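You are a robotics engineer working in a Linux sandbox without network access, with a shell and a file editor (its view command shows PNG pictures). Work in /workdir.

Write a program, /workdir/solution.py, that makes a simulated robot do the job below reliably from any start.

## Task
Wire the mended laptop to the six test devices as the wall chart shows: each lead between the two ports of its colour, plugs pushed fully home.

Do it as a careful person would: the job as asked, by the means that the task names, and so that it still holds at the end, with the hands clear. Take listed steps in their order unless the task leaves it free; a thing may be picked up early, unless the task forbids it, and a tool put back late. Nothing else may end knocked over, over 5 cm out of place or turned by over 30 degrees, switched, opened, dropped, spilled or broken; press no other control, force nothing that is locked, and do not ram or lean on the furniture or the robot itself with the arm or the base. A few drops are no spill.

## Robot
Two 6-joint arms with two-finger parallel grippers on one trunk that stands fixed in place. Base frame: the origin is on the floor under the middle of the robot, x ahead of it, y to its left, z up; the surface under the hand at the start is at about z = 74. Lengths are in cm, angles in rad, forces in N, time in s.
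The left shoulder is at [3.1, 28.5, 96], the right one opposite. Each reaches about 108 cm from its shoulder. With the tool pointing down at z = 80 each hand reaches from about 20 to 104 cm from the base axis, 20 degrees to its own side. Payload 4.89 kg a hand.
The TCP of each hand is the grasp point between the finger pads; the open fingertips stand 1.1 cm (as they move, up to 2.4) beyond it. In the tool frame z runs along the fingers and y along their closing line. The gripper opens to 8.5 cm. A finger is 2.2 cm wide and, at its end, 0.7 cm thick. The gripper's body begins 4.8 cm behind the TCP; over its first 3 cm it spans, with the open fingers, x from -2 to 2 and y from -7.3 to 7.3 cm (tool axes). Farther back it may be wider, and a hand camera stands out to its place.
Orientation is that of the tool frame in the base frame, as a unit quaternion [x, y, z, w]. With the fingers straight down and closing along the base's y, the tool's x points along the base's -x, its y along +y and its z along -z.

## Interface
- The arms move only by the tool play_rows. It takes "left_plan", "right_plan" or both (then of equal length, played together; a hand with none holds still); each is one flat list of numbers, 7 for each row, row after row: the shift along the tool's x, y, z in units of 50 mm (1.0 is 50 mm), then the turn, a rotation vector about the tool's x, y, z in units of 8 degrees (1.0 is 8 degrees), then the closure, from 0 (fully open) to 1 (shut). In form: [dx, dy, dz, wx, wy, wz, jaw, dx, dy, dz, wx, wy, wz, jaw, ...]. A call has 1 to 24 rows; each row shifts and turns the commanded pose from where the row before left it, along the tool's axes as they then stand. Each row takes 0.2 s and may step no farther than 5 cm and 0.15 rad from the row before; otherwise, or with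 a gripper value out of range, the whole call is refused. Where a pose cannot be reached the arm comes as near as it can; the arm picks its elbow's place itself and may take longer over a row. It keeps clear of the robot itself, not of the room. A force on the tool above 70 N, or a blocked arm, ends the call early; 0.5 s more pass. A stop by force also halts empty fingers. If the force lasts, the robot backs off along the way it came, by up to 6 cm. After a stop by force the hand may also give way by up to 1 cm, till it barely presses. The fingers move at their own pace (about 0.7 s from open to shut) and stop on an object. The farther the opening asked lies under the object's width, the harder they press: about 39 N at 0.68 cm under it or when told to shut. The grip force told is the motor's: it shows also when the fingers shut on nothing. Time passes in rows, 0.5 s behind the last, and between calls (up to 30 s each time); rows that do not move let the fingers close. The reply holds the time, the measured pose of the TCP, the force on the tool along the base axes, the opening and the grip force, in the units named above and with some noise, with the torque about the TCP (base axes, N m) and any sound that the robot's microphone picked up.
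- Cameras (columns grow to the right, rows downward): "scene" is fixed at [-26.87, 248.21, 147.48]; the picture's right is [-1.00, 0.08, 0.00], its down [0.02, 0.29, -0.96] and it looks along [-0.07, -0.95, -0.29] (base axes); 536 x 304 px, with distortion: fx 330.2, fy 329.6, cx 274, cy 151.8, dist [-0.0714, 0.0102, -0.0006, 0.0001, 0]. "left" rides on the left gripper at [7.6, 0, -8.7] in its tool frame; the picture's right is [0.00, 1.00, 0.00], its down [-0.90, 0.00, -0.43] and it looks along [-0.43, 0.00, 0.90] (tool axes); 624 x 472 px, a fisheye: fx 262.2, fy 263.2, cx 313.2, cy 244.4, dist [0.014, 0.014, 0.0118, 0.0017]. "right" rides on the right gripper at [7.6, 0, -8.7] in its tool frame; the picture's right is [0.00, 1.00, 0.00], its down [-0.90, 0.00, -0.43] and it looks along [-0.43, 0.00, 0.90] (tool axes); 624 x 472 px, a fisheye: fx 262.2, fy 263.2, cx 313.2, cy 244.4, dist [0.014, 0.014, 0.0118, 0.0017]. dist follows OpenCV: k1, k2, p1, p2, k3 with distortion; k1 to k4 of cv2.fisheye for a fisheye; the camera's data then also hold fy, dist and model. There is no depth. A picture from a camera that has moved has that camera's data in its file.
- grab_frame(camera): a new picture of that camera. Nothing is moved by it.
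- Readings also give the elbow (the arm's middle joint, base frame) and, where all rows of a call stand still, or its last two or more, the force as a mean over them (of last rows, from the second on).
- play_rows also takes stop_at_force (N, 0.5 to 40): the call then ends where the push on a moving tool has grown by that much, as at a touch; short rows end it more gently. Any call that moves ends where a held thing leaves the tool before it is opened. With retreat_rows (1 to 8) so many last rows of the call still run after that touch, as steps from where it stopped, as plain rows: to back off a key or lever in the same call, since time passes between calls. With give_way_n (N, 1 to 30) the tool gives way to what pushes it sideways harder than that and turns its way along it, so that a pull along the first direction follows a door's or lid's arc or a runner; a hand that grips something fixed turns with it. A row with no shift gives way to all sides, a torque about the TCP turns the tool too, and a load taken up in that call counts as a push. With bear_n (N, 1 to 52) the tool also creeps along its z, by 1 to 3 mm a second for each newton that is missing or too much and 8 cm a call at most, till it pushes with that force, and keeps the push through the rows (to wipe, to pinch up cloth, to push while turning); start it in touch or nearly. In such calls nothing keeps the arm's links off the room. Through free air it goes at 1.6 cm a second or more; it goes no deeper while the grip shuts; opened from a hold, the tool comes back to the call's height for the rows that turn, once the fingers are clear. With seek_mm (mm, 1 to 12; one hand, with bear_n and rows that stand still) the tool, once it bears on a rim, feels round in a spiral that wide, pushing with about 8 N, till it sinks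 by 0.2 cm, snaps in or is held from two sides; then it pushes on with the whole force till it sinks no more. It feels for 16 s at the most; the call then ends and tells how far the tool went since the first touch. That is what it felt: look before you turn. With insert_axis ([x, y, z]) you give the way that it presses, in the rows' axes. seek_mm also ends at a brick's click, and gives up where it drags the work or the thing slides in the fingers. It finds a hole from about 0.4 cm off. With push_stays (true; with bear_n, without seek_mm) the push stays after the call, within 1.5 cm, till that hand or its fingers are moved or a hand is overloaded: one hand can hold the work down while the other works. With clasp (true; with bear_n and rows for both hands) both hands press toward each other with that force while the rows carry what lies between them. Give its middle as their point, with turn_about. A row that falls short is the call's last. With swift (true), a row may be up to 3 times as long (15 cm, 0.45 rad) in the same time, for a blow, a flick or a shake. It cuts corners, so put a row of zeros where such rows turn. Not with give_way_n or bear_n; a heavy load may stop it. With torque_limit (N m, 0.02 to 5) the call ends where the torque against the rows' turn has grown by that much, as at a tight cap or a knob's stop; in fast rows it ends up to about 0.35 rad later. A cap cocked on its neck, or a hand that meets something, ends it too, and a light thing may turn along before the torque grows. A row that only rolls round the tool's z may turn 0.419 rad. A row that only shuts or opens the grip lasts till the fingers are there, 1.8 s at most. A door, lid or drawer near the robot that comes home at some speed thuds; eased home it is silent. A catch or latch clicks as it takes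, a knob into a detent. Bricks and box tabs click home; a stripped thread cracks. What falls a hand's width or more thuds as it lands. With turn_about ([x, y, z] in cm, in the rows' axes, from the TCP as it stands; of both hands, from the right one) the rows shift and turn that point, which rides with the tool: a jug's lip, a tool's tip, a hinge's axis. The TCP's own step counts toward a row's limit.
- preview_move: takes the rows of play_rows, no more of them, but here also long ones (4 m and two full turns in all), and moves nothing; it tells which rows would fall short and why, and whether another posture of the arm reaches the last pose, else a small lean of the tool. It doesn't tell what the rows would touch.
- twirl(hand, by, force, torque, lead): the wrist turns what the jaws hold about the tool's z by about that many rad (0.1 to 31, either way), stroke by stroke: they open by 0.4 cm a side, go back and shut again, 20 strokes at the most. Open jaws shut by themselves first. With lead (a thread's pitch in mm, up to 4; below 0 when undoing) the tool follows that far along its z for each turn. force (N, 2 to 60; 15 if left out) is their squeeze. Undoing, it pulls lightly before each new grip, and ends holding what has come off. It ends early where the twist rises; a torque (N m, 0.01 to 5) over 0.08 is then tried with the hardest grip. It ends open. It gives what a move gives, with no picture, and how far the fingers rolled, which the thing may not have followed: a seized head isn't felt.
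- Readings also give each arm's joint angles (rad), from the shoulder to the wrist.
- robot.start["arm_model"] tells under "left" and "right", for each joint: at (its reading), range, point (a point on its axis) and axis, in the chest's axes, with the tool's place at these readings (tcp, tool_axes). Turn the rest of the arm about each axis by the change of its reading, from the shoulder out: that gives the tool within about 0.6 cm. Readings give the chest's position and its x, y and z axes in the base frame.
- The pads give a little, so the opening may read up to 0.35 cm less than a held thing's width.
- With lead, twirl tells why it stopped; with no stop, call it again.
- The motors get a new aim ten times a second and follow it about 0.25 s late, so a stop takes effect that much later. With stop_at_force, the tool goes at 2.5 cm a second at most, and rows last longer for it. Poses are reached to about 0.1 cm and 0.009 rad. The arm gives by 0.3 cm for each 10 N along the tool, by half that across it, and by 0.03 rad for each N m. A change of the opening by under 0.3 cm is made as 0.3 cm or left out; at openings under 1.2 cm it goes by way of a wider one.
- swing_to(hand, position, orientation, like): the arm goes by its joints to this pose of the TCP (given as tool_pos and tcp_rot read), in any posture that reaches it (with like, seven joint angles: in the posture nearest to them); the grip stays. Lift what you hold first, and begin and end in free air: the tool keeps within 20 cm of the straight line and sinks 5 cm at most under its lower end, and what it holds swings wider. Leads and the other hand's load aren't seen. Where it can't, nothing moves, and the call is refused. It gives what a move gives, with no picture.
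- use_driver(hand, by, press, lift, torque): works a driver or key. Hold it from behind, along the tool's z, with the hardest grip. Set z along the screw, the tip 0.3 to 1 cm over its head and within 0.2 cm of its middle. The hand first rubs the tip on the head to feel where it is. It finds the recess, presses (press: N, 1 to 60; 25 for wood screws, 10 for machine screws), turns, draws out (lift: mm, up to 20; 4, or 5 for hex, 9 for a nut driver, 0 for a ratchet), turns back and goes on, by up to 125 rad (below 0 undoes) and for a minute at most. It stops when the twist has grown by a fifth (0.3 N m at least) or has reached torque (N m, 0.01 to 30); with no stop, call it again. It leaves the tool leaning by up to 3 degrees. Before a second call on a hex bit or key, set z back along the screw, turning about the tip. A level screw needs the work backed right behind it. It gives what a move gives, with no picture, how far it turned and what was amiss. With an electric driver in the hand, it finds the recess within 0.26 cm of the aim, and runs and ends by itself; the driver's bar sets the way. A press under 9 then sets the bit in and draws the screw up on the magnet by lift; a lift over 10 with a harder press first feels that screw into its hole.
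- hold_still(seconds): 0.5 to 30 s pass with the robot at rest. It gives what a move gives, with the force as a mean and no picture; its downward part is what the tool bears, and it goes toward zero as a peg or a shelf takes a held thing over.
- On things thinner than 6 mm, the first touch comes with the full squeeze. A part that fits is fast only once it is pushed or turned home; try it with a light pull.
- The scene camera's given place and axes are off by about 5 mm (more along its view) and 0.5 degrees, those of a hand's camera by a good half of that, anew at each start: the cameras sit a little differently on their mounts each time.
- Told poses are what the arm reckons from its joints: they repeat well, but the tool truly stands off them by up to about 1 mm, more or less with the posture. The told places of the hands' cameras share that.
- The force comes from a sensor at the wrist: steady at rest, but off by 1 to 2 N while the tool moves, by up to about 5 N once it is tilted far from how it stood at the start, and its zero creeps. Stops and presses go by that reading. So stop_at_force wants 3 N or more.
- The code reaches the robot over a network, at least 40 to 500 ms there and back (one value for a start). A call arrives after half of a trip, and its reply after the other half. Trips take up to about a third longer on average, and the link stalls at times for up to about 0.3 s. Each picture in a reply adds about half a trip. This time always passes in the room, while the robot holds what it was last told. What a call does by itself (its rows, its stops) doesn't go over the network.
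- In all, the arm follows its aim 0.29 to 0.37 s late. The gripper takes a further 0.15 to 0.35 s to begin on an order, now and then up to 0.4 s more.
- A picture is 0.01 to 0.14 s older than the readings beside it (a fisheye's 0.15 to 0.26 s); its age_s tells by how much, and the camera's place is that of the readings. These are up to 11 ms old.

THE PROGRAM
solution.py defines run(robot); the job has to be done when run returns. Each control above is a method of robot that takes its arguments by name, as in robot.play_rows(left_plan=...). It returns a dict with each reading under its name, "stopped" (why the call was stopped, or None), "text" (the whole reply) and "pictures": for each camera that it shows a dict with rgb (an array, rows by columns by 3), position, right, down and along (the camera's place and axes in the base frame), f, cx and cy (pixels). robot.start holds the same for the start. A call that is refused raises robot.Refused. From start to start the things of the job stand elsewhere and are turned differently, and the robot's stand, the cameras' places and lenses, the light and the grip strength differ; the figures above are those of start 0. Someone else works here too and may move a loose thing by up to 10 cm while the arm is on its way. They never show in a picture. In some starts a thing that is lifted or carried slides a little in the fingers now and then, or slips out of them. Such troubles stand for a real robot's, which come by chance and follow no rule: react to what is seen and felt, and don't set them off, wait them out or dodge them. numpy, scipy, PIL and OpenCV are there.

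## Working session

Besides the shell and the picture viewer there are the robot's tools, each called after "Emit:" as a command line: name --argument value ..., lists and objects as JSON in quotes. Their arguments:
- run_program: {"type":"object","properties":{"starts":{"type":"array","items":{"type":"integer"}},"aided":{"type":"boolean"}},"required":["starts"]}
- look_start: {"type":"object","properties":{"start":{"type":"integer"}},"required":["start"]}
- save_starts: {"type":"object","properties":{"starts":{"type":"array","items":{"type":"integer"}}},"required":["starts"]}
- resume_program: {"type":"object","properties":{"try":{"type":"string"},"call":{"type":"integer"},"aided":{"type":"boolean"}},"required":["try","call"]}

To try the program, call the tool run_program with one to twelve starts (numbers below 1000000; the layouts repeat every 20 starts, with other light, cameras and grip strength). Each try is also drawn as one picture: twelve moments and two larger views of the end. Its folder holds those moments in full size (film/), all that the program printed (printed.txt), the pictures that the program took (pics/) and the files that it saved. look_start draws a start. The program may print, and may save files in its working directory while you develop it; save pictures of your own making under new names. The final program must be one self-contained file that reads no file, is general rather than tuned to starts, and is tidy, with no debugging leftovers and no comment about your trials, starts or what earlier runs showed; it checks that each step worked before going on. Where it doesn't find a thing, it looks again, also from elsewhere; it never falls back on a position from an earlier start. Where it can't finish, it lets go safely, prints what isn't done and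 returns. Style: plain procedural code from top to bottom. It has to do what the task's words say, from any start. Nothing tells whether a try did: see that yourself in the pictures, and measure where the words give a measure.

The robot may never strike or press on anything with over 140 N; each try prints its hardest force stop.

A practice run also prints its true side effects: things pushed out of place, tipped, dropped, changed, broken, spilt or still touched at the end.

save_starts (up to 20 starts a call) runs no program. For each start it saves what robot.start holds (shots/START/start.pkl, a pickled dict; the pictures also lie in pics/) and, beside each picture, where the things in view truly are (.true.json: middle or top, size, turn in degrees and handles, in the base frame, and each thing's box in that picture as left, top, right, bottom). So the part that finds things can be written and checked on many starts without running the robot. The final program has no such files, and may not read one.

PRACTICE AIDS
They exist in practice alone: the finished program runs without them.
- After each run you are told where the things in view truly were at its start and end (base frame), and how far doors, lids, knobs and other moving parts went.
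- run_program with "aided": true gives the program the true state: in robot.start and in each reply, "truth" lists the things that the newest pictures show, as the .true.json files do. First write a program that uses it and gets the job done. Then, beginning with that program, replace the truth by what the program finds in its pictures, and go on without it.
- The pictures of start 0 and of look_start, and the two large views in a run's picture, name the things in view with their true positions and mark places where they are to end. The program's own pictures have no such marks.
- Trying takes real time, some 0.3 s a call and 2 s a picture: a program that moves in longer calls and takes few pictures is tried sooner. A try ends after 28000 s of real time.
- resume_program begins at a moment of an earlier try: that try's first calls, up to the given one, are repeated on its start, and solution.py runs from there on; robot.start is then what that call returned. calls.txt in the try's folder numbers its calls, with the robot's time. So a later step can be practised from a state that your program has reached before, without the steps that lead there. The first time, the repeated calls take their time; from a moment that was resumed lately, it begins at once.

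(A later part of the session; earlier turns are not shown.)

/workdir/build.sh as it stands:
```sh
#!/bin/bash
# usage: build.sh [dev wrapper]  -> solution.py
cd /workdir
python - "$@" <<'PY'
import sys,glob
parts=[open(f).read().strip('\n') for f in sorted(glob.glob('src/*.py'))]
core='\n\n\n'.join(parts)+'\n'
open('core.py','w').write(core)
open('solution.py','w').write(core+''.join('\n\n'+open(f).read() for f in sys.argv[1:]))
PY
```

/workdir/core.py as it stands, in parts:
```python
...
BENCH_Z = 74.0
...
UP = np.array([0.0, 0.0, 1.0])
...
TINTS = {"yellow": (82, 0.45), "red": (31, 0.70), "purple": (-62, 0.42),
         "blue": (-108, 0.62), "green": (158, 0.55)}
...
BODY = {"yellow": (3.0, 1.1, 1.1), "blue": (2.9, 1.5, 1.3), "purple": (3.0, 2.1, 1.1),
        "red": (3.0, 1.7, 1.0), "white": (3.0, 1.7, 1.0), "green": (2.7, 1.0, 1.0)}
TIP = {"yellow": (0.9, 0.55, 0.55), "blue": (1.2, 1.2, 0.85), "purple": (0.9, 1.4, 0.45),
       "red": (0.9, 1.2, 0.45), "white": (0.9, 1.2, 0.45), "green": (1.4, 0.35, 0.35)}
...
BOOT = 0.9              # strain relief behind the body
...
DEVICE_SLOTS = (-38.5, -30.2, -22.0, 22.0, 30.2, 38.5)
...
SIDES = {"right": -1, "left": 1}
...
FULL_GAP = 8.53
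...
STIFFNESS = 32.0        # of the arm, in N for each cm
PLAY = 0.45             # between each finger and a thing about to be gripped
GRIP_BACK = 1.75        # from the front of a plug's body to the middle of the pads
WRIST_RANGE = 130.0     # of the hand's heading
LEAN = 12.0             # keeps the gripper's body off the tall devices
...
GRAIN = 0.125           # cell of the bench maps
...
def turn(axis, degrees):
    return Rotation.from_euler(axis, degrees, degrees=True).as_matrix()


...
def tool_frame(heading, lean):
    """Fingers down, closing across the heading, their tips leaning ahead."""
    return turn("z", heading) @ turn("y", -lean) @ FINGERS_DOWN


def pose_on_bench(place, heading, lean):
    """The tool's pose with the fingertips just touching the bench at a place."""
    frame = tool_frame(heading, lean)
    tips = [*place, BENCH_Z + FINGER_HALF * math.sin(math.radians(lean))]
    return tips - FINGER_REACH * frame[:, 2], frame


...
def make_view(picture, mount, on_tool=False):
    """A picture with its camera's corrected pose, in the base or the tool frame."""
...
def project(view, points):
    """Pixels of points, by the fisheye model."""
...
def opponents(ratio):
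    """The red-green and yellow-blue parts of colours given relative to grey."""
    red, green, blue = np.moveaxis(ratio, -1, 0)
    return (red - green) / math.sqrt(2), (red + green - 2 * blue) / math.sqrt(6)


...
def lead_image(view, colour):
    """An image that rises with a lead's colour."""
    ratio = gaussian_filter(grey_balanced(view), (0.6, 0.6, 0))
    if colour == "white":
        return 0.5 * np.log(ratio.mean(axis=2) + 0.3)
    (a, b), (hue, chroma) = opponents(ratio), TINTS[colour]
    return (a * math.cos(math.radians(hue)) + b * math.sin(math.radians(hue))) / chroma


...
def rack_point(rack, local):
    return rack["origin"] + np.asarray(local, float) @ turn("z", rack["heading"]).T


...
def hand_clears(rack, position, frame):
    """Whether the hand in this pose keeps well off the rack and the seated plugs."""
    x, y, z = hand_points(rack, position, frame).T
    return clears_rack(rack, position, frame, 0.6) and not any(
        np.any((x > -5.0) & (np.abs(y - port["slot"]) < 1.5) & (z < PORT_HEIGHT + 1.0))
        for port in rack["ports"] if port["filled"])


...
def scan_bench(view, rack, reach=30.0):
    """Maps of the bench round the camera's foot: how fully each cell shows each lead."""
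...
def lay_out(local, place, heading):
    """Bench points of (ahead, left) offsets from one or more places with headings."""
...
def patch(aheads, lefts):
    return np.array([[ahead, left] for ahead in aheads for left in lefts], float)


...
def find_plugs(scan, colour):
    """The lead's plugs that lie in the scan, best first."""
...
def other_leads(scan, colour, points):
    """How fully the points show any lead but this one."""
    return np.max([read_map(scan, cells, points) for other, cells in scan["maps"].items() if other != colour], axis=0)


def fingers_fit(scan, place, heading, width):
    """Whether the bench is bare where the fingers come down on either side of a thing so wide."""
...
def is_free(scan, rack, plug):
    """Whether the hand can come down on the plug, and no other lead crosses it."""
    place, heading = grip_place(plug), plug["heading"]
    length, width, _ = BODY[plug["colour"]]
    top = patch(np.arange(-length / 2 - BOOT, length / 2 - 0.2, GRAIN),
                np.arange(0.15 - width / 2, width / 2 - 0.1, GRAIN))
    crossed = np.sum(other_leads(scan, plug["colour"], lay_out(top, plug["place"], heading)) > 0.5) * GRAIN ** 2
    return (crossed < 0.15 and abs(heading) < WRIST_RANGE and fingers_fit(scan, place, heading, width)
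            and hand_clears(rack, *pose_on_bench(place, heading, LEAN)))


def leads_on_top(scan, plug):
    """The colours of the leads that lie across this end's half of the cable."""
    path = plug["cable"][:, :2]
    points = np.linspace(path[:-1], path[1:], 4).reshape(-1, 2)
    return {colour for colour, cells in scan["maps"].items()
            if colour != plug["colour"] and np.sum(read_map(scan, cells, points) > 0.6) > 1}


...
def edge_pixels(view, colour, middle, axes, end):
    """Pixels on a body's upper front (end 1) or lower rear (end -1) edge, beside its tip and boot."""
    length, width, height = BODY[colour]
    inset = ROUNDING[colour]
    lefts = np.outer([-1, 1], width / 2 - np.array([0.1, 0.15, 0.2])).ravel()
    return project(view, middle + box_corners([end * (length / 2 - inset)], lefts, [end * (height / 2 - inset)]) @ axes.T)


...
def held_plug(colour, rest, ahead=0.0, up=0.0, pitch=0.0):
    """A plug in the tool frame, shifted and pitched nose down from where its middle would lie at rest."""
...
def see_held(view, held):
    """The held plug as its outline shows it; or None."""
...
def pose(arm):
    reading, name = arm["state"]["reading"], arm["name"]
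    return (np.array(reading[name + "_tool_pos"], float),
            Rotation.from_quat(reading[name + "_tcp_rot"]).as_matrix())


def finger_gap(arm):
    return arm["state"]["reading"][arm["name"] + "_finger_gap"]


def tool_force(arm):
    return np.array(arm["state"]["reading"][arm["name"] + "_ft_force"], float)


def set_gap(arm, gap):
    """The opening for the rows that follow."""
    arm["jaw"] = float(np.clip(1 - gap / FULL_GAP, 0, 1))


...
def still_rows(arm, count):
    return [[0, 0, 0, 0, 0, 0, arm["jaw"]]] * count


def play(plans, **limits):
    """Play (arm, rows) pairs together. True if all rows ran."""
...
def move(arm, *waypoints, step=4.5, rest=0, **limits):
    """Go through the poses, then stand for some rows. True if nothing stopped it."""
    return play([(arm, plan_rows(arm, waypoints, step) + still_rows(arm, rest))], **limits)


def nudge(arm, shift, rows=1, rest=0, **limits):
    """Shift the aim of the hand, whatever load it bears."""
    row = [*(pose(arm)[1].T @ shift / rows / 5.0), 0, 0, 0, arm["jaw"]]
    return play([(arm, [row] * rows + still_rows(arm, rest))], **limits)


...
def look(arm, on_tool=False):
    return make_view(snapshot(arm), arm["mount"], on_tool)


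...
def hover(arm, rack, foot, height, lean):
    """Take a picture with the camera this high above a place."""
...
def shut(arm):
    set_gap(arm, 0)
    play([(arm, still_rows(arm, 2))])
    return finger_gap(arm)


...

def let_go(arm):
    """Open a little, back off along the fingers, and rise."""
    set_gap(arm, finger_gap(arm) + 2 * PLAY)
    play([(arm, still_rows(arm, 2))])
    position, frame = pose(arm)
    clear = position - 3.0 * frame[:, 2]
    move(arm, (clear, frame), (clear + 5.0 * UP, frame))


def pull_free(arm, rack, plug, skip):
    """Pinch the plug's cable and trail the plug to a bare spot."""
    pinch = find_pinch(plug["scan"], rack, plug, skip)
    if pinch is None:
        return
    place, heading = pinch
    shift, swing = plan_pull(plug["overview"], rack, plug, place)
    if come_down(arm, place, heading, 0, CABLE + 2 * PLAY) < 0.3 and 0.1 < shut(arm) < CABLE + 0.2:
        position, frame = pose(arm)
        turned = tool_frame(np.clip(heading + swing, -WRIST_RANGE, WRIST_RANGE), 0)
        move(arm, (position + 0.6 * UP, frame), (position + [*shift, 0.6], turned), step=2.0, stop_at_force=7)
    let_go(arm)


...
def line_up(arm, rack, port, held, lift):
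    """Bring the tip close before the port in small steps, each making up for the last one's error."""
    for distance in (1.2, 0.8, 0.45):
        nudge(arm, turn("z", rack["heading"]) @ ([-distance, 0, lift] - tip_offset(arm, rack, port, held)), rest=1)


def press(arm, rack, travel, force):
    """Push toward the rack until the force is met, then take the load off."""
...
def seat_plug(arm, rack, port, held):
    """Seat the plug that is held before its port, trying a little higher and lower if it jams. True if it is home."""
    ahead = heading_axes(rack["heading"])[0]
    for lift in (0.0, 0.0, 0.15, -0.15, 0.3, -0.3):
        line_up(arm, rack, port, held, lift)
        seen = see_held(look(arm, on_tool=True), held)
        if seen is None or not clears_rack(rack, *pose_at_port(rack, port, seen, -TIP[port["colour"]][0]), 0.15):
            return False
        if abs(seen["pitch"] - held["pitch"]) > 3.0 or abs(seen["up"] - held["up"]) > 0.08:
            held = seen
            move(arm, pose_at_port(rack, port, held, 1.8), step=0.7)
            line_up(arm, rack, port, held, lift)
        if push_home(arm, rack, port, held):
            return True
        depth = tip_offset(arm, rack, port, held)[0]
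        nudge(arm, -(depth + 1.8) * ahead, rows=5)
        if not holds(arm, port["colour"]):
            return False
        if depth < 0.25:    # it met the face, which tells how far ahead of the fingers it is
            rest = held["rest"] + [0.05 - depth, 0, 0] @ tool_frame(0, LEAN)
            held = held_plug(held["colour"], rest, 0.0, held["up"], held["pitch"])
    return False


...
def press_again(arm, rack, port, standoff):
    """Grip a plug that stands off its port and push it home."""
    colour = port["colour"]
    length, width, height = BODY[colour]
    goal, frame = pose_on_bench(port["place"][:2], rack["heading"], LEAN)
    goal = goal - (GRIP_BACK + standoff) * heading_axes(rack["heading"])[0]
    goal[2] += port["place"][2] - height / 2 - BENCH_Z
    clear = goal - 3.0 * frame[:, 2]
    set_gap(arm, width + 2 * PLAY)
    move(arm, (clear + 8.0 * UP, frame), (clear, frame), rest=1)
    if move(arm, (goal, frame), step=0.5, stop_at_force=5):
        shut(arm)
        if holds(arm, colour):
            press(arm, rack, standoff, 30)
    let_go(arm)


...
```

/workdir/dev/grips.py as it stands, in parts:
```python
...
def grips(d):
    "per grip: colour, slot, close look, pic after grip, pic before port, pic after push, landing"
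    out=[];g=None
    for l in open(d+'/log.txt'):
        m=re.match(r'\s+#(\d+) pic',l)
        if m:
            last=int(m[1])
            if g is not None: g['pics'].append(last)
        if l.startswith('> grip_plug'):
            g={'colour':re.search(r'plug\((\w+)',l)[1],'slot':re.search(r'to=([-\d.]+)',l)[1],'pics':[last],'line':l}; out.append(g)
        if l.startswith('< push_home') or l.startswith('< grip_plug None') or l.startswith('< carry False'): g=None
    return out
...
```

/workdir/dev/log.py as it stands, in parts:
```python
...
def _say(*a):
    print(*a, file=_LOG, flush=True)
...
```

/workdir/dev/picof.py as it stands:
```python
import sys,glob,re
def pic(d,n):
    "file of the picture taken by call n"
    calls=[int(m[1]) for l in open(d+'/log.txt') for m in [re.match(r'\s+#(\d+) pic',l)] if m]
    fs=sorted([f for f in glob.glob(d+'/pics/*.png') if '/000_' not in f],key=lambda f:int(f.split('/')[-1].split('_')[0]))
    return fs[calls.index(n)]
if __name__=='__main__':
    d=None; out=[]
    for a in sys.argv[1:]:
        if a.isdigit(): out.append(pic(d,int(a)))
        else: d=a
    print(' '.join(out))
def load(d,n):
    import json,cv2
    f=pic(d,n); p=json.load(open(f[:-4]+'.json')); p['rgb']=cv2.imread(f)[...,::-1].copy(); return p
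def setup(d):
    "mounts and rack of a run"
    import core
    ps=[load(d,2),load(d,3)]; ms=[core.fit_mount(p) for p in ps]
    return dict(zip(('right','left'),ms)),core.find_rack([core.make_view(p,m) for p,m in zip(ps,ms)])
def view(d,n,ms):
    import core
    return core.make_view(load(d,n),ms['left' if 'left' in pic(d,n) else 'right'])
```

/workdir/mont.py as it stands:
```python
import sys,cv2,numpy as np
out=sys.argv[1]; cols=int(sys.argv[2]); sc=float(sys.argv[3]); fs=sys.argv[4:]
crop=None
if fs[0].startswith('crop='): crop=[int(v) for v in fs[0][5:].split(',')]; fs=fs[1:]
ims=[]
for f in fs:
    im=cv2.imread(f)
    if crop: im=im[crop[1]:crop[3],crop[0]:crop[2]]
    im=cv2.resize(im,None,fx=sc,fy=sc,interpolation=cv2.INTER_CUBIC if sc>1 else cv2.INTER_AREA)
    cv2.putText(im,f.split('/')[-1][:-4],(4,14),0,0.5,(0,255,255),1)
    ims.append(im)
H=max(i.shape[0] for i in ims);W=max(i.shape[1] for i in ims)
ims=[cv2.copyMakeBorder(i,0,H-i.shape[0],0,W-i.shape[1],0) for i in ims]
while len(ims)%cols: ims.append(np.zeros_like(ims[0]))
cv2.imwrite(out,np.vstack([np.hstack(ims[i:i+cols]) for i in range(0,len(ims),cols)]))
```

View /workdir/v/m.png

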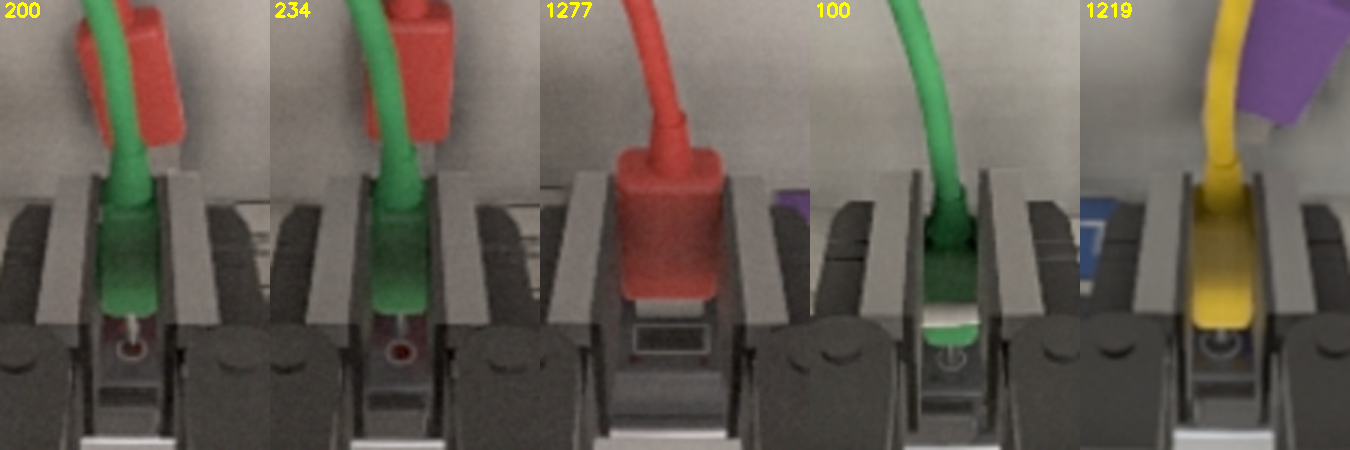

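```bash
cd /workdir && python - <<'EOF'
s=open('src/b_camera.py').read()
old=s[s.index('    (a, b), (hue, chroma) = opponents'):]
s=s.replace(old,'''    hue, chroma = TINTS[colour]
    along, across = np.moveaxis(np.stack(opponents(ratio), axis=-1) @ turn("z", hue)[:2, :2], -1, 0)
    return np.maximum(along - 0.8 * np.abs(across), 0) / chroma
''')
open('src/b_camera.py','w').write(s)

s=open('src/d_plugs.py').read()
old=s[s.index('    top = patch(np.arange(-length / 2 - BOOT'):s.index('def leads_on_top')]
s=s.replace(old,'''
    def covered(aheads, lefts):
        points = lay_out(patch(np.arange(*aheads, GRAIN), np.arange(*lefts, GRAIN)), plug["place"], heading)
        return np.sum(other_leads(scan, plug["colour"], points) > 0.5) * GRAIN ** 2 > 0.12

    end, side = length / 2, width / 2
    crossed = (covered((-end - BOOT, end - 0.2), (0.15 - side, side - 0.1))
               or all(covered((end - 0.5, end + 0.7), (left, left + 0.7)) for left in (side + 0.1, -side - 0.7)))
    return (not crossed and abs(heading) < WRIST_RANGE and fingers_fit(scan, place, heading, width)
            and hand_clears(rack, *pose_on_bench(place, heading, LEAN)))


''')
open('src/d_plugs.py','w').write(s)

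s=open('src/f_job.py').read()
old=s[s.index('def let_go'):s.index('def pull_free')]
s=s.replace(old,'''def let_go(arm, play_each_side):
    """Open, back off along the fingers, and rise."""
    set_gap(arm, finger_gap(arm) + 2 * play_each_side)
    play([(arm, still_rows(arm, 2))])
    position, frame = pose(arm)
    clear = position - 3.0 * frame[:, 2]
    move(arm, (clear, frame), (clear + 5.0 * UP, frame), step=1.7)


''')
s=s.replace('''        move(arm, (position + 0.6 * UP, frame), (position + [*shift, 0.6], turned), step=2.0, stop_at_force=7)
    let_go(arm)''','''        move(arm, (position + 0.6 * UP, frame), (position + [*shift, 0.6], turned), step=2.0, stop_at_force=7)
    let_go(arm, WIDE_PLAY)''')
s=s.replace('''    let_go(arm)
    return port["filled"]''','''    let_go(arm, PLAY if port["filled"] else WIDE_PLAY)
    return port["filled"]''')
s=s.replace('''            press(arm, rack, standoff, 30)
    let_go(arm)''','''            press(arm, rack, standoff, 30)
    let_go(arm, PLAY)''')
s=s.replace('''    for lift in (0.0, 0.0, 0.15, -0.15, 0.3, -0.3):
        line_up(arm, rack, port, held, lift)
        seen = see_held(look(arm, on_tool=True), held)
''','''    at_rest = held
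    for by_sight, lift in ((True, 0.0), (True, 0.0), (False, 0.0), (True, 0.15), (True, -0.15)):
        line_up(arm, rack, port, held, lift)
        seen = see_held(look(arm, on_tool=True), held) if by_sight else at_rest
''')
open('src/f_job.py','w').write(s)
s=open('src/a_const.py').read()
s=s.replace('''GRIP_BACK =''','''WIDE_PLAY = 1.7         # on letting go of a loose thing, which may twist and catch between the fingers
GRIP_BACK =''')
open('src/a_const.py','w').write(s)
EOF
./build.sh dev/log.py; python dev/ih_test.py | grep run; python - <<'EOF'
import sys; sys.path[:0]=['/workdir','/workdir/dev']
from core import *; from picof import *
np.set_printoptions(precision=2,suppress=True)
for d,ns in (('runs/011_start2',((200,'green'),(234,'green'),(268,'green'))),('runs/011_start5',((1219,'yellow'),))):
    ms,rack=setup(d)
    for n,c in ns:
        v=make_view(load(d,n),ms['left' if 'left' in pic(d,n) else 'right'],True)
        pos,fr=pose_on_bench([0,0],0,LEAN); rest=(np.array([GRIP_BACK-BODY[c][0]/2,0,74+BODY[c][2]/2])-pos)@fr
        h=see_held(v,held_plug(c,rest)); print(n,round(h['up'],2),round(h['pitch'],1))
ms,rack=setup('runs/011_start5'); L=open('runs/011_start5/log.txt').read(); i=L.index('#100 pic'); j=L.rindex('< look_closely',0,i); n=int(re.findall(r'#(\d+) pic',L[:j])[-1])
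sc=scan_bench(view('runs/011_start5',n,ms),rack); print([(p['place'],round(p['heading']),is_free(sc,rack,p)) for p in find_plugs(sc,'green')], L[j:j+90])
EOF
cat > dev/story.py <<'EOF'
"compact story of runs"
import sys,re
for d in sys.argv[1:]:
    out=[]; n=t=0
    for l in open(d+'/log.txt'):
        m=re.match(r'\s+#(\d+) pic',l)
        if m: n=m[1]
        m=re.match(r'\s+#\d+ t=([\d.]+)',l)
        if m: t=m[1]
        if l.startswith('< look_closely'):
            m=re.search(r'plug\((\w+),.*\],(-?\d+),fit.*free=(\w+).*to=([-\d.]+)',l)
            out.append(f'| {m[1][:3]}>{float(m[4]):.0f}'+(f'@{m[2]}°' if abs(int(m[2]))>60 else '') if m else f'| LOST#{n}')
        elif l.startswith('> pull_free'): out.append(f'PULL#{n}')
        elif l.startswith('< see_held'):
            m=re.search(r'up=(.*),pitch=(.*)\)',l)
            if not m: out.append(f'UNSEEN#{n}')
            elif abs(float(m[1]))>.08 or abs(float(m[2]))>3: out.append(f'({m[1]},{m[2]}°#{n})')
        elif l.startswith('   pressed'):
            last=l.split()[3]
            if l.split()[1]!='22' and l.split()[1]!='16': out.append('hard')
        elif l.startswith('< push_home False'): out.append(f'JAM{last}#{n}')
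        elif l.startswith(('< find_pinch None','< grip_plug None','< carry False','> put_down','> press_again','!')): out.append(' '.join(l.split()[1:3]).split(' [')[0].upper()+f'#{n}')
        elif 'HEARD' in l and "'snap'" not in l: out.append(l.split()[-1].upper()+f'#{n}')
        elif l.startswith('< standoffs'):
            v=eval(l[12:])
            if any(x is None or abs(x)>.22 for x in v): out.append(f'standoffs{v}#{n}')
    print(d[5:],f't={t}',' '.join(out), '**'+open(d+'/printed.txt').read().strip()[-200:].replace('\n',' '))
EOF
```

```text
yellow run none=0 med [0.07 0.   0.02] mad [0.04 0.02 0.34] out
blue   run none=0 med [ 0.06  0.04 -0.46] mad [0.05 0.04 0.61] out
purple run none=0 med [ 0.06  0.08 -1.04] mad [0.03 0.05 0.7 ] out [ 0.04  0.16 -2.12] [ 0.08 -0.1   6.61] [ 0.05 -0.16 11.98] [ 0.06  0.15 -2.07]
red    run none=0 med [ 0.06  0.05 -0.42] mad [0.05 0.03 0.55] out
white  run none=0 med [ 0.07  0.03 -0.43] mad [0.04 0.02 0.32] out
green  run none=0 med [ 0.07  0.01 -0.1 ] mad [0.02 0.08 1.07] out [-0.04  0.13 -1.73] [ 0.07 -0.2   8.12] [ 0.09 -0.11  3.81]
200 -0.53 -16.8
234 -0.02 2.5
268 -0.33 -11.2
1219 0.27 4.2
[(array([ 64.71, -34.16]), 71, False)] < look_closely plug(green,[ 64.71 -34.16],71,fit=0.74,free=True,under=,to=-10.0)
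> grip_pl
```

Emit:
run_program --starts '[2,8]'

```text
start 2: the program ran to its end; ended at 580 s after 270 calls; force stops 0; side effects: none; picture: runs/012_start2/film.png
truly, at the start (base frame, cm): yellow lead middle [59.0, 22.7, 74.3]; yellow plug middle [70.6, 16.9, 74.5], turned -102.0 degrees; yellow plug middle [72.0, 23.3, 74.5], turned -102.0 degrees; blue lead middle [60.5, -0.3, 74.3]; blue plug middle [72.5, -5.7, 74.6], turned -100.0 degrees; blue plug middle [73.7, 0.8, 74.6], turned -100.0 degrees; purple lead middle [52.8, 6.5, 74.4]; purple plug middle [64.7, 1.2, 74.5], turned -100.0 degrees; purple plug middle [65.8, 7.7, 74.5], turned -99.0 degrees; red lead middle [60.6, -37.3, 74.3]; red plug middle [73.2, -34.0, 74.5], turned -93.0 degrees; red plug middle [72.8, -40.6, 74.5], turned -93.0 degrees; white lead middle [58.0, -20.9, 74.3]; white plug middle [69.5, -14.9, 74.5], turned -77.0 degrees; white plug middle [71.0, -21.3, 74.5], turned -77.0 degrees; green lead middle [51.6, -40.3, 74.3]
truly, at the end (base frame, cm): yellow lead middle [66.2, 10.2, 76.4]; yellow plug middle [76.7, -4.0, 78.3], turned -90.0 degrees; yellow plug middle [76.7, 24.5, 78.3], turned -90.0 degrees; blue lead middle [64.8, -0.4, 75.8]; blue plug middle [77.0, -8.0, 78.3], turned -90.0 degrees; blue plug middle [77.0, 8.0, 78.3], turned -90.0 degrees; purple lead middle [66.1, 2.1, 76.3]; purple plug middle [76.7, -12.0, 78.3], turned -90.0 degrees; purple plug middle [76.7, 16.2, 78.3], turned -90.0 degrees; red lead middle [66.1, -28.7, 76.6]; red plug middle [76.5, -16.2, 78.3], turned -85.0 degrees; red plug middle [76.6, -44.1, 78.3], turned -94.0 degrees; white lead middle [64.7, -27.6, 75.9]; white plug middle [76.7, -20.0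, 78.3], turned -90.0 degrees; white plug middle [76.7, -36.0, 78.3], turned -90.0 degrees; green lead middle [66.3, -38.2, 76.3]

start 8: the program ran to its end; ended at 680 s after 289 calls; force stops 0; side effects: none; picture: runs/012_start8/film.png
truly, at the start (base frame, cm): yellow lead middle [50.6, 22.0, 74.4]; yellow plug middle [63.4, 19.9, 74.5], turned -85.0 degrees; yellow plug middle [62.8, 26.5, 74.5], turned -85.0 degrees; blue lead middle [56.2, 7.0, 74.4]; blue plug middle [68.7, 3.3, 74.6], turned -92.0 degrees; blue plug middle [69.3, 9.7, 74.6], turned -89.0 degrees; purple lead middle [59.5, 20.5, 74.3]; purple plug middle [72.4, 19.0, 74.5], turned -82.0 degrees; purple plug middle [71.5, 25.5, 74.5], turned -82.0 degrees; red lead middle [55.7, -22.0, 74.3]; red plug middle [68.3, -18.9, 74.5], turned -90.0 degrees; red plug middle [68.1, -25.4, 74.5], turned -93.0 degrees; white lead middle [58.3, -2.3, 74.4]; white plug middle [70.7, -4.2, 74.5], turned -117.0 degrees; white plug middle [68.9, -10.8, 74.5], turned -114.0 degrees; green lead middle [54.6, -35.8, 74.4]
truly, at the end (base frame, cm): yellow lead middle [66.3, 25.2, 76.0]; yellow plug middle [76.6, 11.0, 78.3], turned -91.0 degrees; yellow plug middle [76.7, 39.5, 78.3], turned -90.0 degrees; blue lead middle [67.9, 9.0, 76.6]; blue plug middle [77.0, 7.0, 78.3], turned -89.0 degrees; blue plug middle [77.0, 23.0, 78.3], turned -90.0 degrees; purple lead middle [66.2, 17.2, 76.3]; purple plug middle [76.7, 3.0, 78.3], turned -90.0 degrees; purple plug middle [76.7, 31.2, 78.3], turned -90.0 degrees; red lead middle [66.2, -15.1, 76.3]; red plug middle [76.7, -1.0, 78.3], turned -90.0 degrees; red plug middle [76.7, -29.2, 78.3], turned -90.0 degrees; white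 lead middle [65.7, -9.5, 76.0]; white plug middle [76.7, -5.0, 78.3], turned -90.0 degrees; white plug middle [76.7, -21.0, 78.3], turned -90.0 degrees; green lead middle [67.1, -23.2, 77.5]
```

```bash
cd /workdir; python dev/story.py runs/012_*; grep -h "standoffs" runs/012_start2/log.txt; grep -h "pressed" runs/012_start2/log.txt | awk '{printf "%s:%s ",$2,$4}'; echo; grep -n "seat_plug \[" runs/012_start2/log.txt | cut -c1-70
```

```text
012_start2 t=580.2 | red>-30 | whi>-6 | red>-2 | whi>-22 PULL#78 | gre>-38 | whi>-22 | gre>-10 | yel>38 | pur>30 | blu>6 | blu>22 | pur>2@-73° (-0.04,5.3°#221) | yel>10 PULL#235 | yel>10 **
012_start8 t=679.7 | whi>-6 | gre>-38 | red>-30 | whi>-22 | blu>6 | yel>10 | pur>30 | pur>2 | yel>38 | blu>22 | red>-2 PULL#199 | red>-2 PULL#210 | red>-2@74° | gre>-10@71° PULL#240 | gre>-10@85° hard JAM0.27#260 hard JAM0.27#267 hard **
< standoffs [0.02, 0.05, -0.01]
< standoffs [0.11, -0.06, -0.08]
< standoffs [-0.00, 0.02, -0.06]
< standoffs [-0.03, -0.03, -0.05]
22:-0.01 16:-0.0 22:-0.09 16:-0.09 22:-0.1 16:-0.1 22:0.04 16:0.04 22:-0.01 16:-0.01 22:-0.02 16:-0.02 22:-0.17 16:-0.16 22:-0.1 16:-0.1 22:-0.1 16:-0.09 22:-0.18 16:-0.18 22:-0.1 16:-0.11 22:-0.12 16:-0.13 
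41:> seat_plug [right, port(red,-30.2,[ 78.19 -44.19  78.29]), held(re
74:> seat_plug [right, port(white,-6.0,[ 78.16 -19.96  78.31]), held(w
107:> seat_plug [right, port(red,-2.0,[ 78.16 -15.96  78.31]), held(re
156:> seat_plug [right, port(green,-38.5,[ 78.18 -52.49  78.29]), held
187:> seat_plug [right, port(white,-22.0,[ 78.19 -35.99  78.29]), held
218:> seat_plug [right, port(green,-10.0,[ 78.16 -23.96  78.31]), held
252:> seat_plug [left, port(yellow,38.5,[78.17 24.52 78.31]), held(yel
283:> seat_plug [left, port(purple,30.2,[78.18 16.22 78.31]), held(pur
320:> seat_plug [left, port(blue,6.0,[78.22 -8.   78.29]), held(blue,t
351:> seat_plug [left, port(blue,22.0,[78.18  8.02 78.31]), held(blue,
382:> seat_plug [left, port(purple,2.0,[ 78.22 -12.    78.29]), held(p
437:> seat_plug [left, port(yellow,10.0,[78.22 -4.   78.29]), held(yel
```

View /workdir/runs/012_start2/film.png

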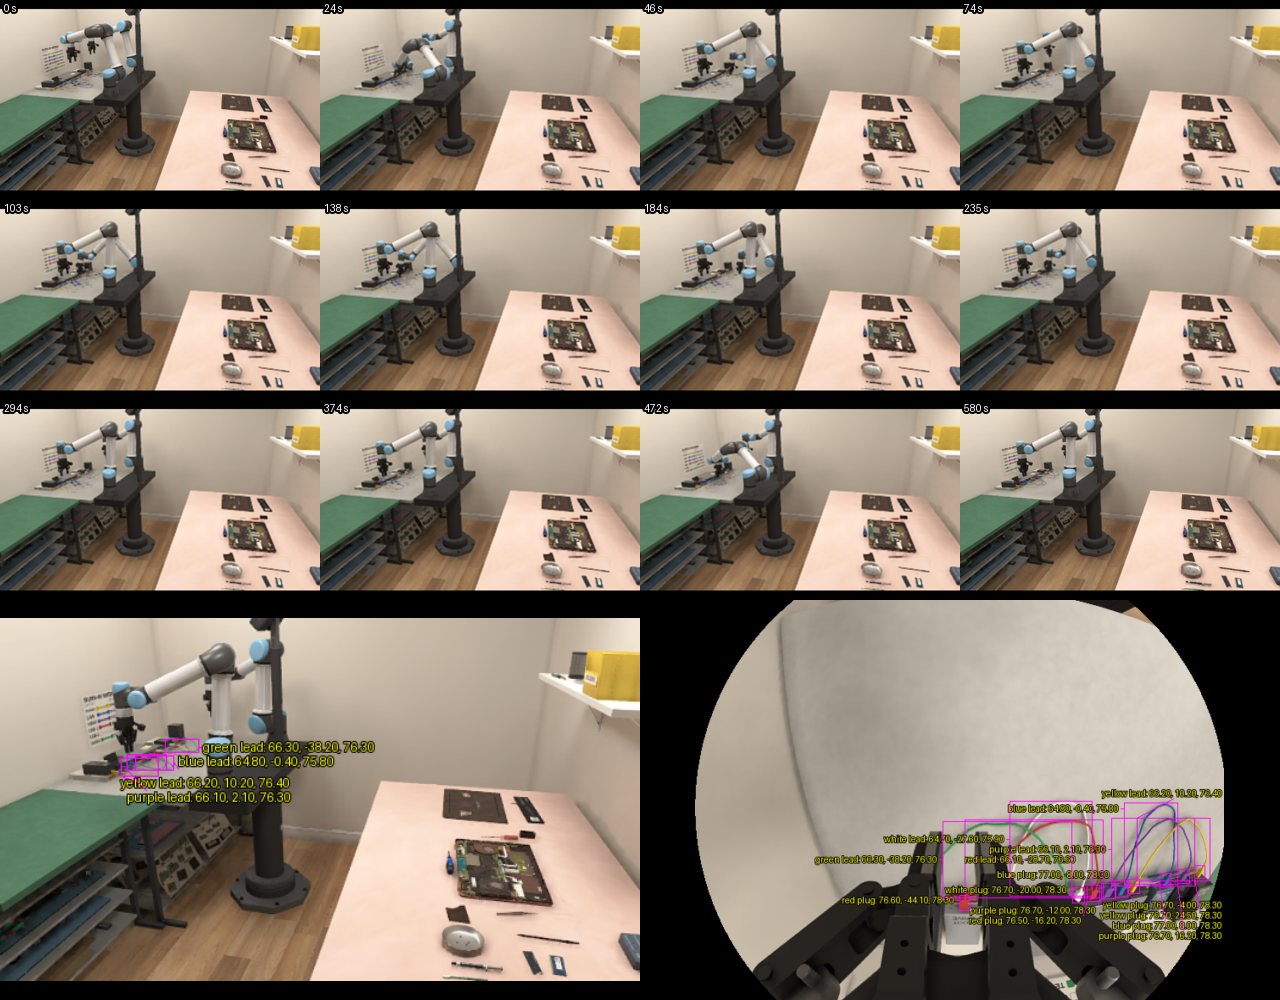

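```bash
cd /workdir && tail -3 runs/012_start2/calls.txt | cut -c1-150; cat > dev/mkresume.py <<'EOF'
# mkresume.py RUNDIR -> dev/_ctx.py with context(robot) rebuilding arms and rack for resumed experiments
import sys,re; sys.path[:0]=['.','dev']
from picof import *
import numpy as np
d=sys.argv[1]; ms,rack=setup(d); txt=open(d+'/log.txt').read()
fits=[(np.array(m[1].split(),float),float(m[2])) for m in re.finditer(r'< fit_ports rack\(\[([^\]]*)\],([-\d.]+)\)',txt)]
import core
for p in rack['ports']:
    hand=0 if p['colour'] in ('green','red','white') else 1
    o,h=fits[2*hand+(p['slot'] in core.DEVICE_SLOTS)]
    p['place']=core.rack_point({'origin':o,'heading':h},[0,p['slot'],core.PORT_HEIGHT])
open('dev/_ctx.py','w').write(f'''from numpy import array
def context(robot):
    state={{"robot":robot,"reading":robot.start,"snaps":0}}; ms={ms!r}; rack={rack!r}
    arms=[{{"name":n,"side":s,"state":state,"jaw":1-robot.start[n+"_finger_gap"]/FULL_GAP,"mount":ms[n]}} for n,s in SIDES.items()]
    for arm in arms:
        arm["jaw"]=max(arm["jaw"],0); arm["colours"]=[p["colour"] for p in rack["ports"] if p["slot"] in DEVICE_SLOTS and p["slot"]*arm["side"]>0]
    return arms,rack
''')
EOF
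python dev/mkresume.py runs/012_start2; cat > dev/ex_pull.py <<'EOF'
def run(robot):
    arms,rack=context(robot); arm=arms[0]
    for p in rack['ports']: p['filled']=True
    def truth(tag):
        r=robot.grab_frame(camera='right'); t=r['truth']; t=t['things'] if isinstance(t,dict) else t
        _say('TRUTH',tag,[(x['name'][:3],x['centre'],x['yaw'],x['tilt']) for x in t if x['name'] in ('red plug','white plug') and x['centre'][1]>-25])
    ahead=np.array([1.,0,0])
    for colour,slot in (('red',-2.0),('white',-6.0)):
        port=[p for p in rack['ports'] if p['slot']==slot][0]
        hover(arm,rack,rack_point(rack,[-12,-6,0]),25,8); truth('before')
        length,width,height=BODY[colour]
        goal,frame=pose_on_bench(port["place"][:2],0,LEAN); goal=goal-GRIP_BACK*ahead; goal[2]+=port["place"][2]-height/2-BENCH_Z
        clear=goal-3*frame[:,2]; set_gap(arm,width+2*PLAY)
        move(arm,(clear+8*UP,frame),(clear,frame),rest=1); move(arm,(goal,frame),step=0.5,stop_at_force=5); shut(arm); truth('gripped')
        x0=pose(arm)[0][0]; out=[]
        for i in range(18):
            nudge(arm,-0.1*ahead); out.append(f"{pose(arm)[0][0]-x0:.2f}:{tool_force(arm)[0]:.0f}{arm['state']['reading'].get('heard') or ''}")
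            if pose(arm)[0][0]-x0<-0.55: break
        _say('PULL',*out); truth('pulled'); out=[]
        for i in range(26):
            nudge(arm,0.1*ahead); out.append(f"{pose(arm)[0][0]-x0:.2f}:{tool_force(arm)[0]:.0f}{arm['state']['reading'].get('heard') or ''}")
            if tool_force(arm)[0]<-28: break
        _say('PUSH',*out); truth('pushed')
        nudge(arm,tool_force(arm)[0]/STIFFNESS*ahead); let_go(arm,PLAY)
        hover(arm,rack,rack_point(rack,[-12,-6,0]),25,8); truth('after'); robot.hold_still(seconds=15); truth('later')
EOF
./build.sh dev/_ctx.py dev/ex_pull.py dev/log.py
```

```text
268 576.0 s play_rows
269 576.2 s grab_frame
270 580.2 s play_rows
```

Emit:
resume_program --try "012_start2" --call 270 --aided true

```text
start 2: the program ran to its end; ended at 699 s after 85 calls; force stops 0; side effects: none; picture: runs/013_start2/film.png
truly, at the start (base frame, cm): yellow lead middle [59.0, 22.7, 74.3]; yellow plug middle [70.6, 16.9, 74.5], turned -102.0 degrees; yellow plug middle [72.0, 23.3, 74.5], turned -102.0 degrees; blue lead middle [60.5, -0.3, 74.3]; blue plug middle [72.5, -5.7, 74.6], turned -100.0 degrees; blue plug middle [73.7, 0.8, 74.6], turned -100.0 degrees; purple lead middle [52.8, 6.5, 74.4]; purple plug middle [64.7, 1.2, 74.5], turned -100.0 degrees; purple plug middle [65.8, 7.7, 74.5], turned -99.0 degrees; red lead middle [60.6, -37.3, 74.3]; red plug middle [73.2, -34.0, 74.5], turned -93.0 degrees; red plug middle [72.8, -40.6, 74.5], turned -93.0 degrees; white lead middle [58.0, -20.9, 74.3]; white plug middle [69.5, -14.9, 74.5], turned -77.0 degrees; white plug middle [71.0, -21.3, 74.5], turned -77.0 degrees; green lead middle [51.6, -40.3, 74.3]
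truly, at the end (base frame, cm): yellow lead middle [66.2, 10.2, 76.4]; yellow plug middle [76.7, -4.0, 78.3], turned -90.0 degrees; yellow plug middle [76.7, 24.5, 78.3], turned -90.0 degrees; blue lead middle [64.8, -0.4, 75.8]; blue plug middle [77.0, -8.0, 78.3], turned -90.0 degrees; blue plug middle [77.0, 8.0, 78.3], turned -90.0 degrees; purple lead middle [66.1, 2.1, 76.3]; purple plug middle [76.7, -12.0, 78.3], turned -90.0 degrees; purple plug middle [76.7, 16.2, 78.3], turned -90.0 degrees; red lead middle [66.2, -28.6, 76.5]; red plug middle [76.7, -16.0, 78.3], turned -89.0 degrees; red plug middle [76.6, -44.1, 78.3], turned -94.0 degrees; white lead middle [64.7, -27.6, 75.9]; white plug middle [76.7, -20.0, 78.3], turned -90.0 degrees; white plug middle [76.7, -36.0, 78.3], turned -90.0 degrees; green lead middle [66.3, -38.2, 76.2]
```

```bash
cd /workdir; grep -h "TRUTH\|PULL\|PUSH" runs/013_start2/log.txt | cut -c1-420
```

```text
TRUTH before [('red', [76.5, -16.2, 78.3], -85.0, 89), ('whi', [76.7, -20.0, 78.3], -90.0, 91)]
TRUTH gripped [('red', [76.5, -16.0, 78.3], -90.0, 89), ('whi', [76.7, -20.0, 78.3], -90.0, 91)]
PULL -0.01:3 -0.01:3 -0.01:6 -0.02:10 -0.17:9 -0.32:8 -0.55:3 -0.80:1pop
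TRUTH pulled [('red', [75.8, -15.9, 78.3], -90.0, 89), ('whi', [76.7, -20.0, 78.3], -90.0, 91)]
PUSH -0.68:-0 -0.61:-2 -0.59:-3 -0.54:-5 -0.50:-7 -0.39:-8 -0.35:-9 -0.27:-11 -0.24:-13 -0.02:-10 0.02:-11snap 0.14:-11 0.16:-13 0.17:-17 0.18:-20 0.18:-24 0.18:-27 0.18:-30
TRUTH pushed [('red', [76.7, -16.0, 78.4], -90.0, 88), ('whi', [76.7, -20.0, 78.3], -90.0, 91)]
TRUTH after [('red', [76.7, -16.0, 78.3], -90.0, 89), ('whi', [76.7, -20.0, 78.3], -90.0, 91)]
TRUTH later [('red', [76.7, -16.0, 78.3], -90.0, 89), ('whi', [76.7, -20.0, 78.3], -90.0, 91)]
TRUTH before [('red', [76.7, -16.0, 78.3], -90.0, 89), ('whi', [76.7, -20.0, 78.3], -90.0, 91)]
TRUTH gripped [('red', [76.7, -16.0, 78.3], -90.0, 89), ('whi', [76.7, -20.0, 78.3], -90.0, 91)]
PULL -0.01:3 -0.02:6 -0.02:6 -0.03:10 -0.19:9 -0.23:10 -0.40:9 -0.63:4
TRUTH pulled [('red', [76.7, -16.0, 78.3], -90.0, 89), ('whi', [76.1, -20.0, 78.3], -90.0, 91)]
PUSH -0.63:2 -0.63:-0 -0.62:-4 -0.62:-7 -0.60:-9 -0.51:-11 -0.48:-12 -0.42:-15 -0.42:-16 -0.09:-11 0.00:-11 0.00:-13 0.01:-16 0.01:-19 0.01:-23 0.02:-26 0.03:-29
TRUTH pushed [('red', [76.7, -16.0, 78.3], -89.0, 90), ('whi', [76.7, -20.0, 78.3], -90.0, 90)]
TRUTH after [('red', [76.7, -16.0, 78.3], -89.0, 90), ('whi', [76.7, -20.0, 78.3], -90.0, 91)]
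TRUTH later [('red', [76.7, -16.0, 78.3], -89.0, 90), ('whi', [76.7, -20.0, 78.3], -90.0, 91)]
```

```bash
cd /workdir
awk '/#252 /,/#280 /' runs/012_start8/log.txt | cut -c1-150 | grep -v "n=2  p"; grep -h "pressed" runs/012_start8/log.txt | awk '{printf "%s:%s ",$2,$4}'; python mont.py v/m.png 3 0.9 crop=0,0,624,330 $(python dev/picof.py runs/012_start8 240 250 $(grep -B1 "< standoffs" runs/012_start8/log.txt | grep -o "#[0-9]*" | tr -d '#' | head -1)) 2>&1 | tail -1; grep "pic" runs/012_start8/log.txt | tail -14 | tr '\n' ' '
```

```text
  #252 t=583.5 r n=15  p=[ 64.35 -29.15  78.33] F=[ 0.1 -0.1  1.1] T=[ 0.01 -0.01  0.05] gap=1.92 
  #253 t=585.3 r n=3 {'stop_at_force': 5} p=[ 64.36 -29.16  77.12] F=[ 0.5 -0.3  0.9] T=[0.05 0.07 0.04] gap=1.92 
  #254 t=587.9 r n=10 {'stop_at_force': 3.5} p=[ 64.39 -29.16  76.6 ] F=[0.1 0.  1. ] T=[0.02 0.01 0.04] gap=1.92 stopped in row 9 (right hand): FORCE
< come_down 0.06
< grip_plug held(green,tip=[-3.13  0.    2.75],up=0.00,pitch=0.0)
  #256 t=603.2 r n=18 {'stop_at_force': 8} p=[72.62 -9.08 80.44] F=[-0.1 -0.2  0.7] T=[0.03 0.   0.02] gap=1.0 
< carry True
> seat_plug [right, port(green,-10.0,[78.12 -9.03 78.37]), held(green,tip=[-3.13  0.    2.75],up=0.00,pitch=0.0)]
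  #260 pic right
< see_held held(green,tip=[-3.21  0.    2.85],up=-0.01,pitch=2.7)
   start [-0.39 -0.01  0.03]
  #261 t=612.8 r n=24 {'stop_at_force': 22} p=[75.22 -9.06 80.46] F=[-0.9 -0.2  0.5] T=[-0.01 -0.01  0.02] gap=1.0 stopped in row 19 (right hand): FOR
   pressed 22 short 0.68 [0.   0.02] 11
  #262 t=616.3 r n=21 {'stop_at_force': 34} p=[75.64 -9.01 80.3 ] F=[ 8.6  0.7 -5.1] T=[0.02 0.01 0.06] gap=1.0 stopped in row 13 (right hand): FORCE
   pressed 34 short 0.27 [ 0.01 -0.15] 11
< push_home False
  #263 t=618.3 r n=5  p=[72.5  -9.11 80.48] F=[ 0.4 -0.1  0.5] T=[0.02 0.05 0.04] gap=1.0 
  #267 pic right
< see_held held(green,tip=[-3.19  0.    2.65],up=0.01,pitch=-1.4)
   start [-0.4   0.01  0.02]
  #268 t=628.4 r n=24 {'stop_at_force': 22} p=[75.56 -9.02 80.36] F=[-1.8  0.2 -1.9] T=[0.01 0.07 0.05] gap=1.0 stopped in row 22 (right hand): FORCE
   pressed 22 short 0.36 [ 0.03 -0.12] 11
  #269 t=632.1 r n=18 {'stop_at_force': 34} p=[75.65 -9.04 80.31] F=[-4.1 -0.9 -1.6] T=[0.   0.14 0.02] gap=1.0 stopped in row 14 (right hand): FORCE
   pressed 34 short 0.27 [ 0.02 -0.16] 11
< push_home False
  #270 t=634.1 r n=5  p=[72.71 -9.12 80.45] F=[ 0.3 -0.2  0.2] T=[0.05 0.03 0.03] gap=1.0 
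   start [-0.46 -0.02 -0.  ]
  #274 t=643.3 r n=24 {'stop_at_force': 22} p=[75.54 -9.04 80.36] F=[-0.7 -0.4  0.2] T=[0.08 0.1  0.03] gap=1.0 stopped in row 20 (right hand): FORCE
   pressed 22 short 0.36 [ 0.01 -0.07] 11
  #275 t=647.9 r n=18 {'stop_at_force': 34} p=[76.07 -9.03 80.25] F=[-3.9 -0.3 -0.1] T=[0.03 0.02 0.04] gap=1.0 stopped in row 18 (right hand): FORCE
     HEARD ['heard: snap'] 'snap'
   pressed 34 short -0.14 [-0.   -0.23] 12
  #276 t=650.3 r n=8 {'stop_at_force': 16} p=[76.06 -9.05 80.23] F=[-1.2 -0.3 -2. ] T=[0.09 0.1  0.05] gap=1.0 stopped in row 8 (right hand): FORCE
   pressed 16 short -0.15 [-0.01 -0.22] 12
< push_home True
< seat_plug True
  #278 t=654.2 r n=5  p=[75.47 -9.04 88.3 ] F=[0.2 0.  0.5] T=[-0.01  0.02  0.03] gap=1.89 
  #279 t=657.6 r n=12  p=[ 49.94 -44.9   97.81] F=[ 0.5 -0.4  0.4] T=[0.07 0.07 0.01] gap=1.89 
< wire_side None
> inspect_side [right]
  #280 t=660.5 r n=9  p=[ 75.14 -29.53  91.51] F=[0.3 0.  0.6] T=[0.   0.02 0.01] gap=1.89 
22:-0.17 16:-0.17 22:-0.04 16:-0.04 22:-0.08 16:-0.09 22:-0.04 16:-0.04 22:-0.12 16:-0.12 22:0.03 16:-0.05 22:-0.1 16:-0.09 22:-0.12 16:-0.12 22:-0.04 16:-0.04 22:-0.09 16:-0.08 22:-0.04 16:-0.04 22:0.68 34:0.27 22:0.36 34:0.27 22:0.36 34:-0.14 16:-0.15 ValueError: max() iterable argument is empty
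  #219 pic right   #221 pic right   #230 pic right   #236 pic right   #238 pic right   #240 pic right   #249 pic right   #251 pic right   #260 pic right   #267 pic right   #281 pic right   #283 pic right   #286 pic left   #288 pic left Traceback (most recent call last):
  File "/workdir/dev/picof.py", line 10, in <module>
    if a.isdigit(): out.append(pic(d,int(a)))
                               ~~~^^^^^^^^^^
  File "/workdir/dev/picof.py", line 6, in pic
    return fs[calls.index(n)]
              ~~~~~~~~~~~^^^
ValueError: 250 is not in list
```

```bash
cd /workdir && cat > dev/mk_inhand2.py <<'EOF'
# in-hand pictures at ports of later runs -> v/inhand2.pkl
import sys; sys.path[:0]=['.','dev']
import numpy as np, core, pickle, re, glob
from picof import *
out=[]
for d in sorted(sum((glob.glob(f'runs/{a}_*') for a in sys.argv[1:]),[])):
    ms,rack=setup(d)
    for l in open(d+'/log.txt'):
        m=re.match(r'\s+#(\d+) pic (\w+)',l)
        if m: n,hand=int(m[1]),m[2]
        m=re.match(r'< grip_plug held\((\w+),tip=\[([^\]]*)\]',l)
        if m: c=m[1]; tip=np.array(m[2].split(),float); first=True
        if l.startswith('< see_held') and first:
            first=False; p=load(d,n); p['rgb']=p['rgb'][:400].copy()
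            out.append(dict(name=f'{d[5:]}:{n}',colour=c,rest=tip-(core.BODY[c][0]/2+core.TIP[c][0])*core.tool_frame(0,12)[0],pic=p,mount=ms[hand]))
pickle.dump(out,open('v/inhand2.pkl','wb')); print(len(out))
EOF
python dev/mk_inhand2.py 011 012; cat > dev/ih2.py <<'EOF'
import sys; sys.path[:0]=['.','dev']
import numpy as np, cv2, pickle, core
from core import *
D2=pickle.load(open('v/inhand2.pkl','rb'))
def tile(r,h=None,S=4,image=None):
    v=make_view(r['pic'],r['mount'],True); c=project(v,[0,0,1.6]).round().astype(int); x0,y0=c[0]-22,c[1]-48
    src=v['rgb'] if image is None else np.repeat(np.clip(image*200,0,255).astype(np.uint8)[...,None],3,2)
    im=cv2.resize(src[y0:y0+82,x0:x0+44],None,fx=S,fy=S,interpolation=cv2.INTER_CUBIC); im=(255*(im/255.)**.7).astype(np.uint8)
    if h:
        for e in (1,-1):
            for p in (edge_pixels(v,r['colour'],h['middle'],h['axes'],e)-[x0,y0]+.5)*S: cv2.circle(im,tuple(np.int32(p)),1,(255,0,255),-1)
        cv2.putText(im,f"{r['name'][9:]} {h['pitch']:.0f}",(2,12),0,.45,(255,255,0),1)
    return im
if __name__=='__main__':
    T=[]
    for r in D2:
        if r['name'] in sys.argv[1:]:
            v=make_view(r['pic'],r['mount'],True); h=see_held(v,held_plug(r['colour'],r['rest']))
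            T.append(np.vstack([tile(r,h),tile(r,h,image=lead_image(v,r['colour']))]))
    cv2.imwrite('v/m.png',np.hstack(T)[...,::-1])
EOF
./build.sh dev/log.py; python dev/ih2.py 011_start2:200 011_start2:234 011_start2:268 011_start5:1219 012_start8:260 011_start8:1331 012_start8:$(grep -B1 "see_held held(green" runs/012_start8/log.txt | head -1 | tr -dc 0-9)
```

```text
229
```

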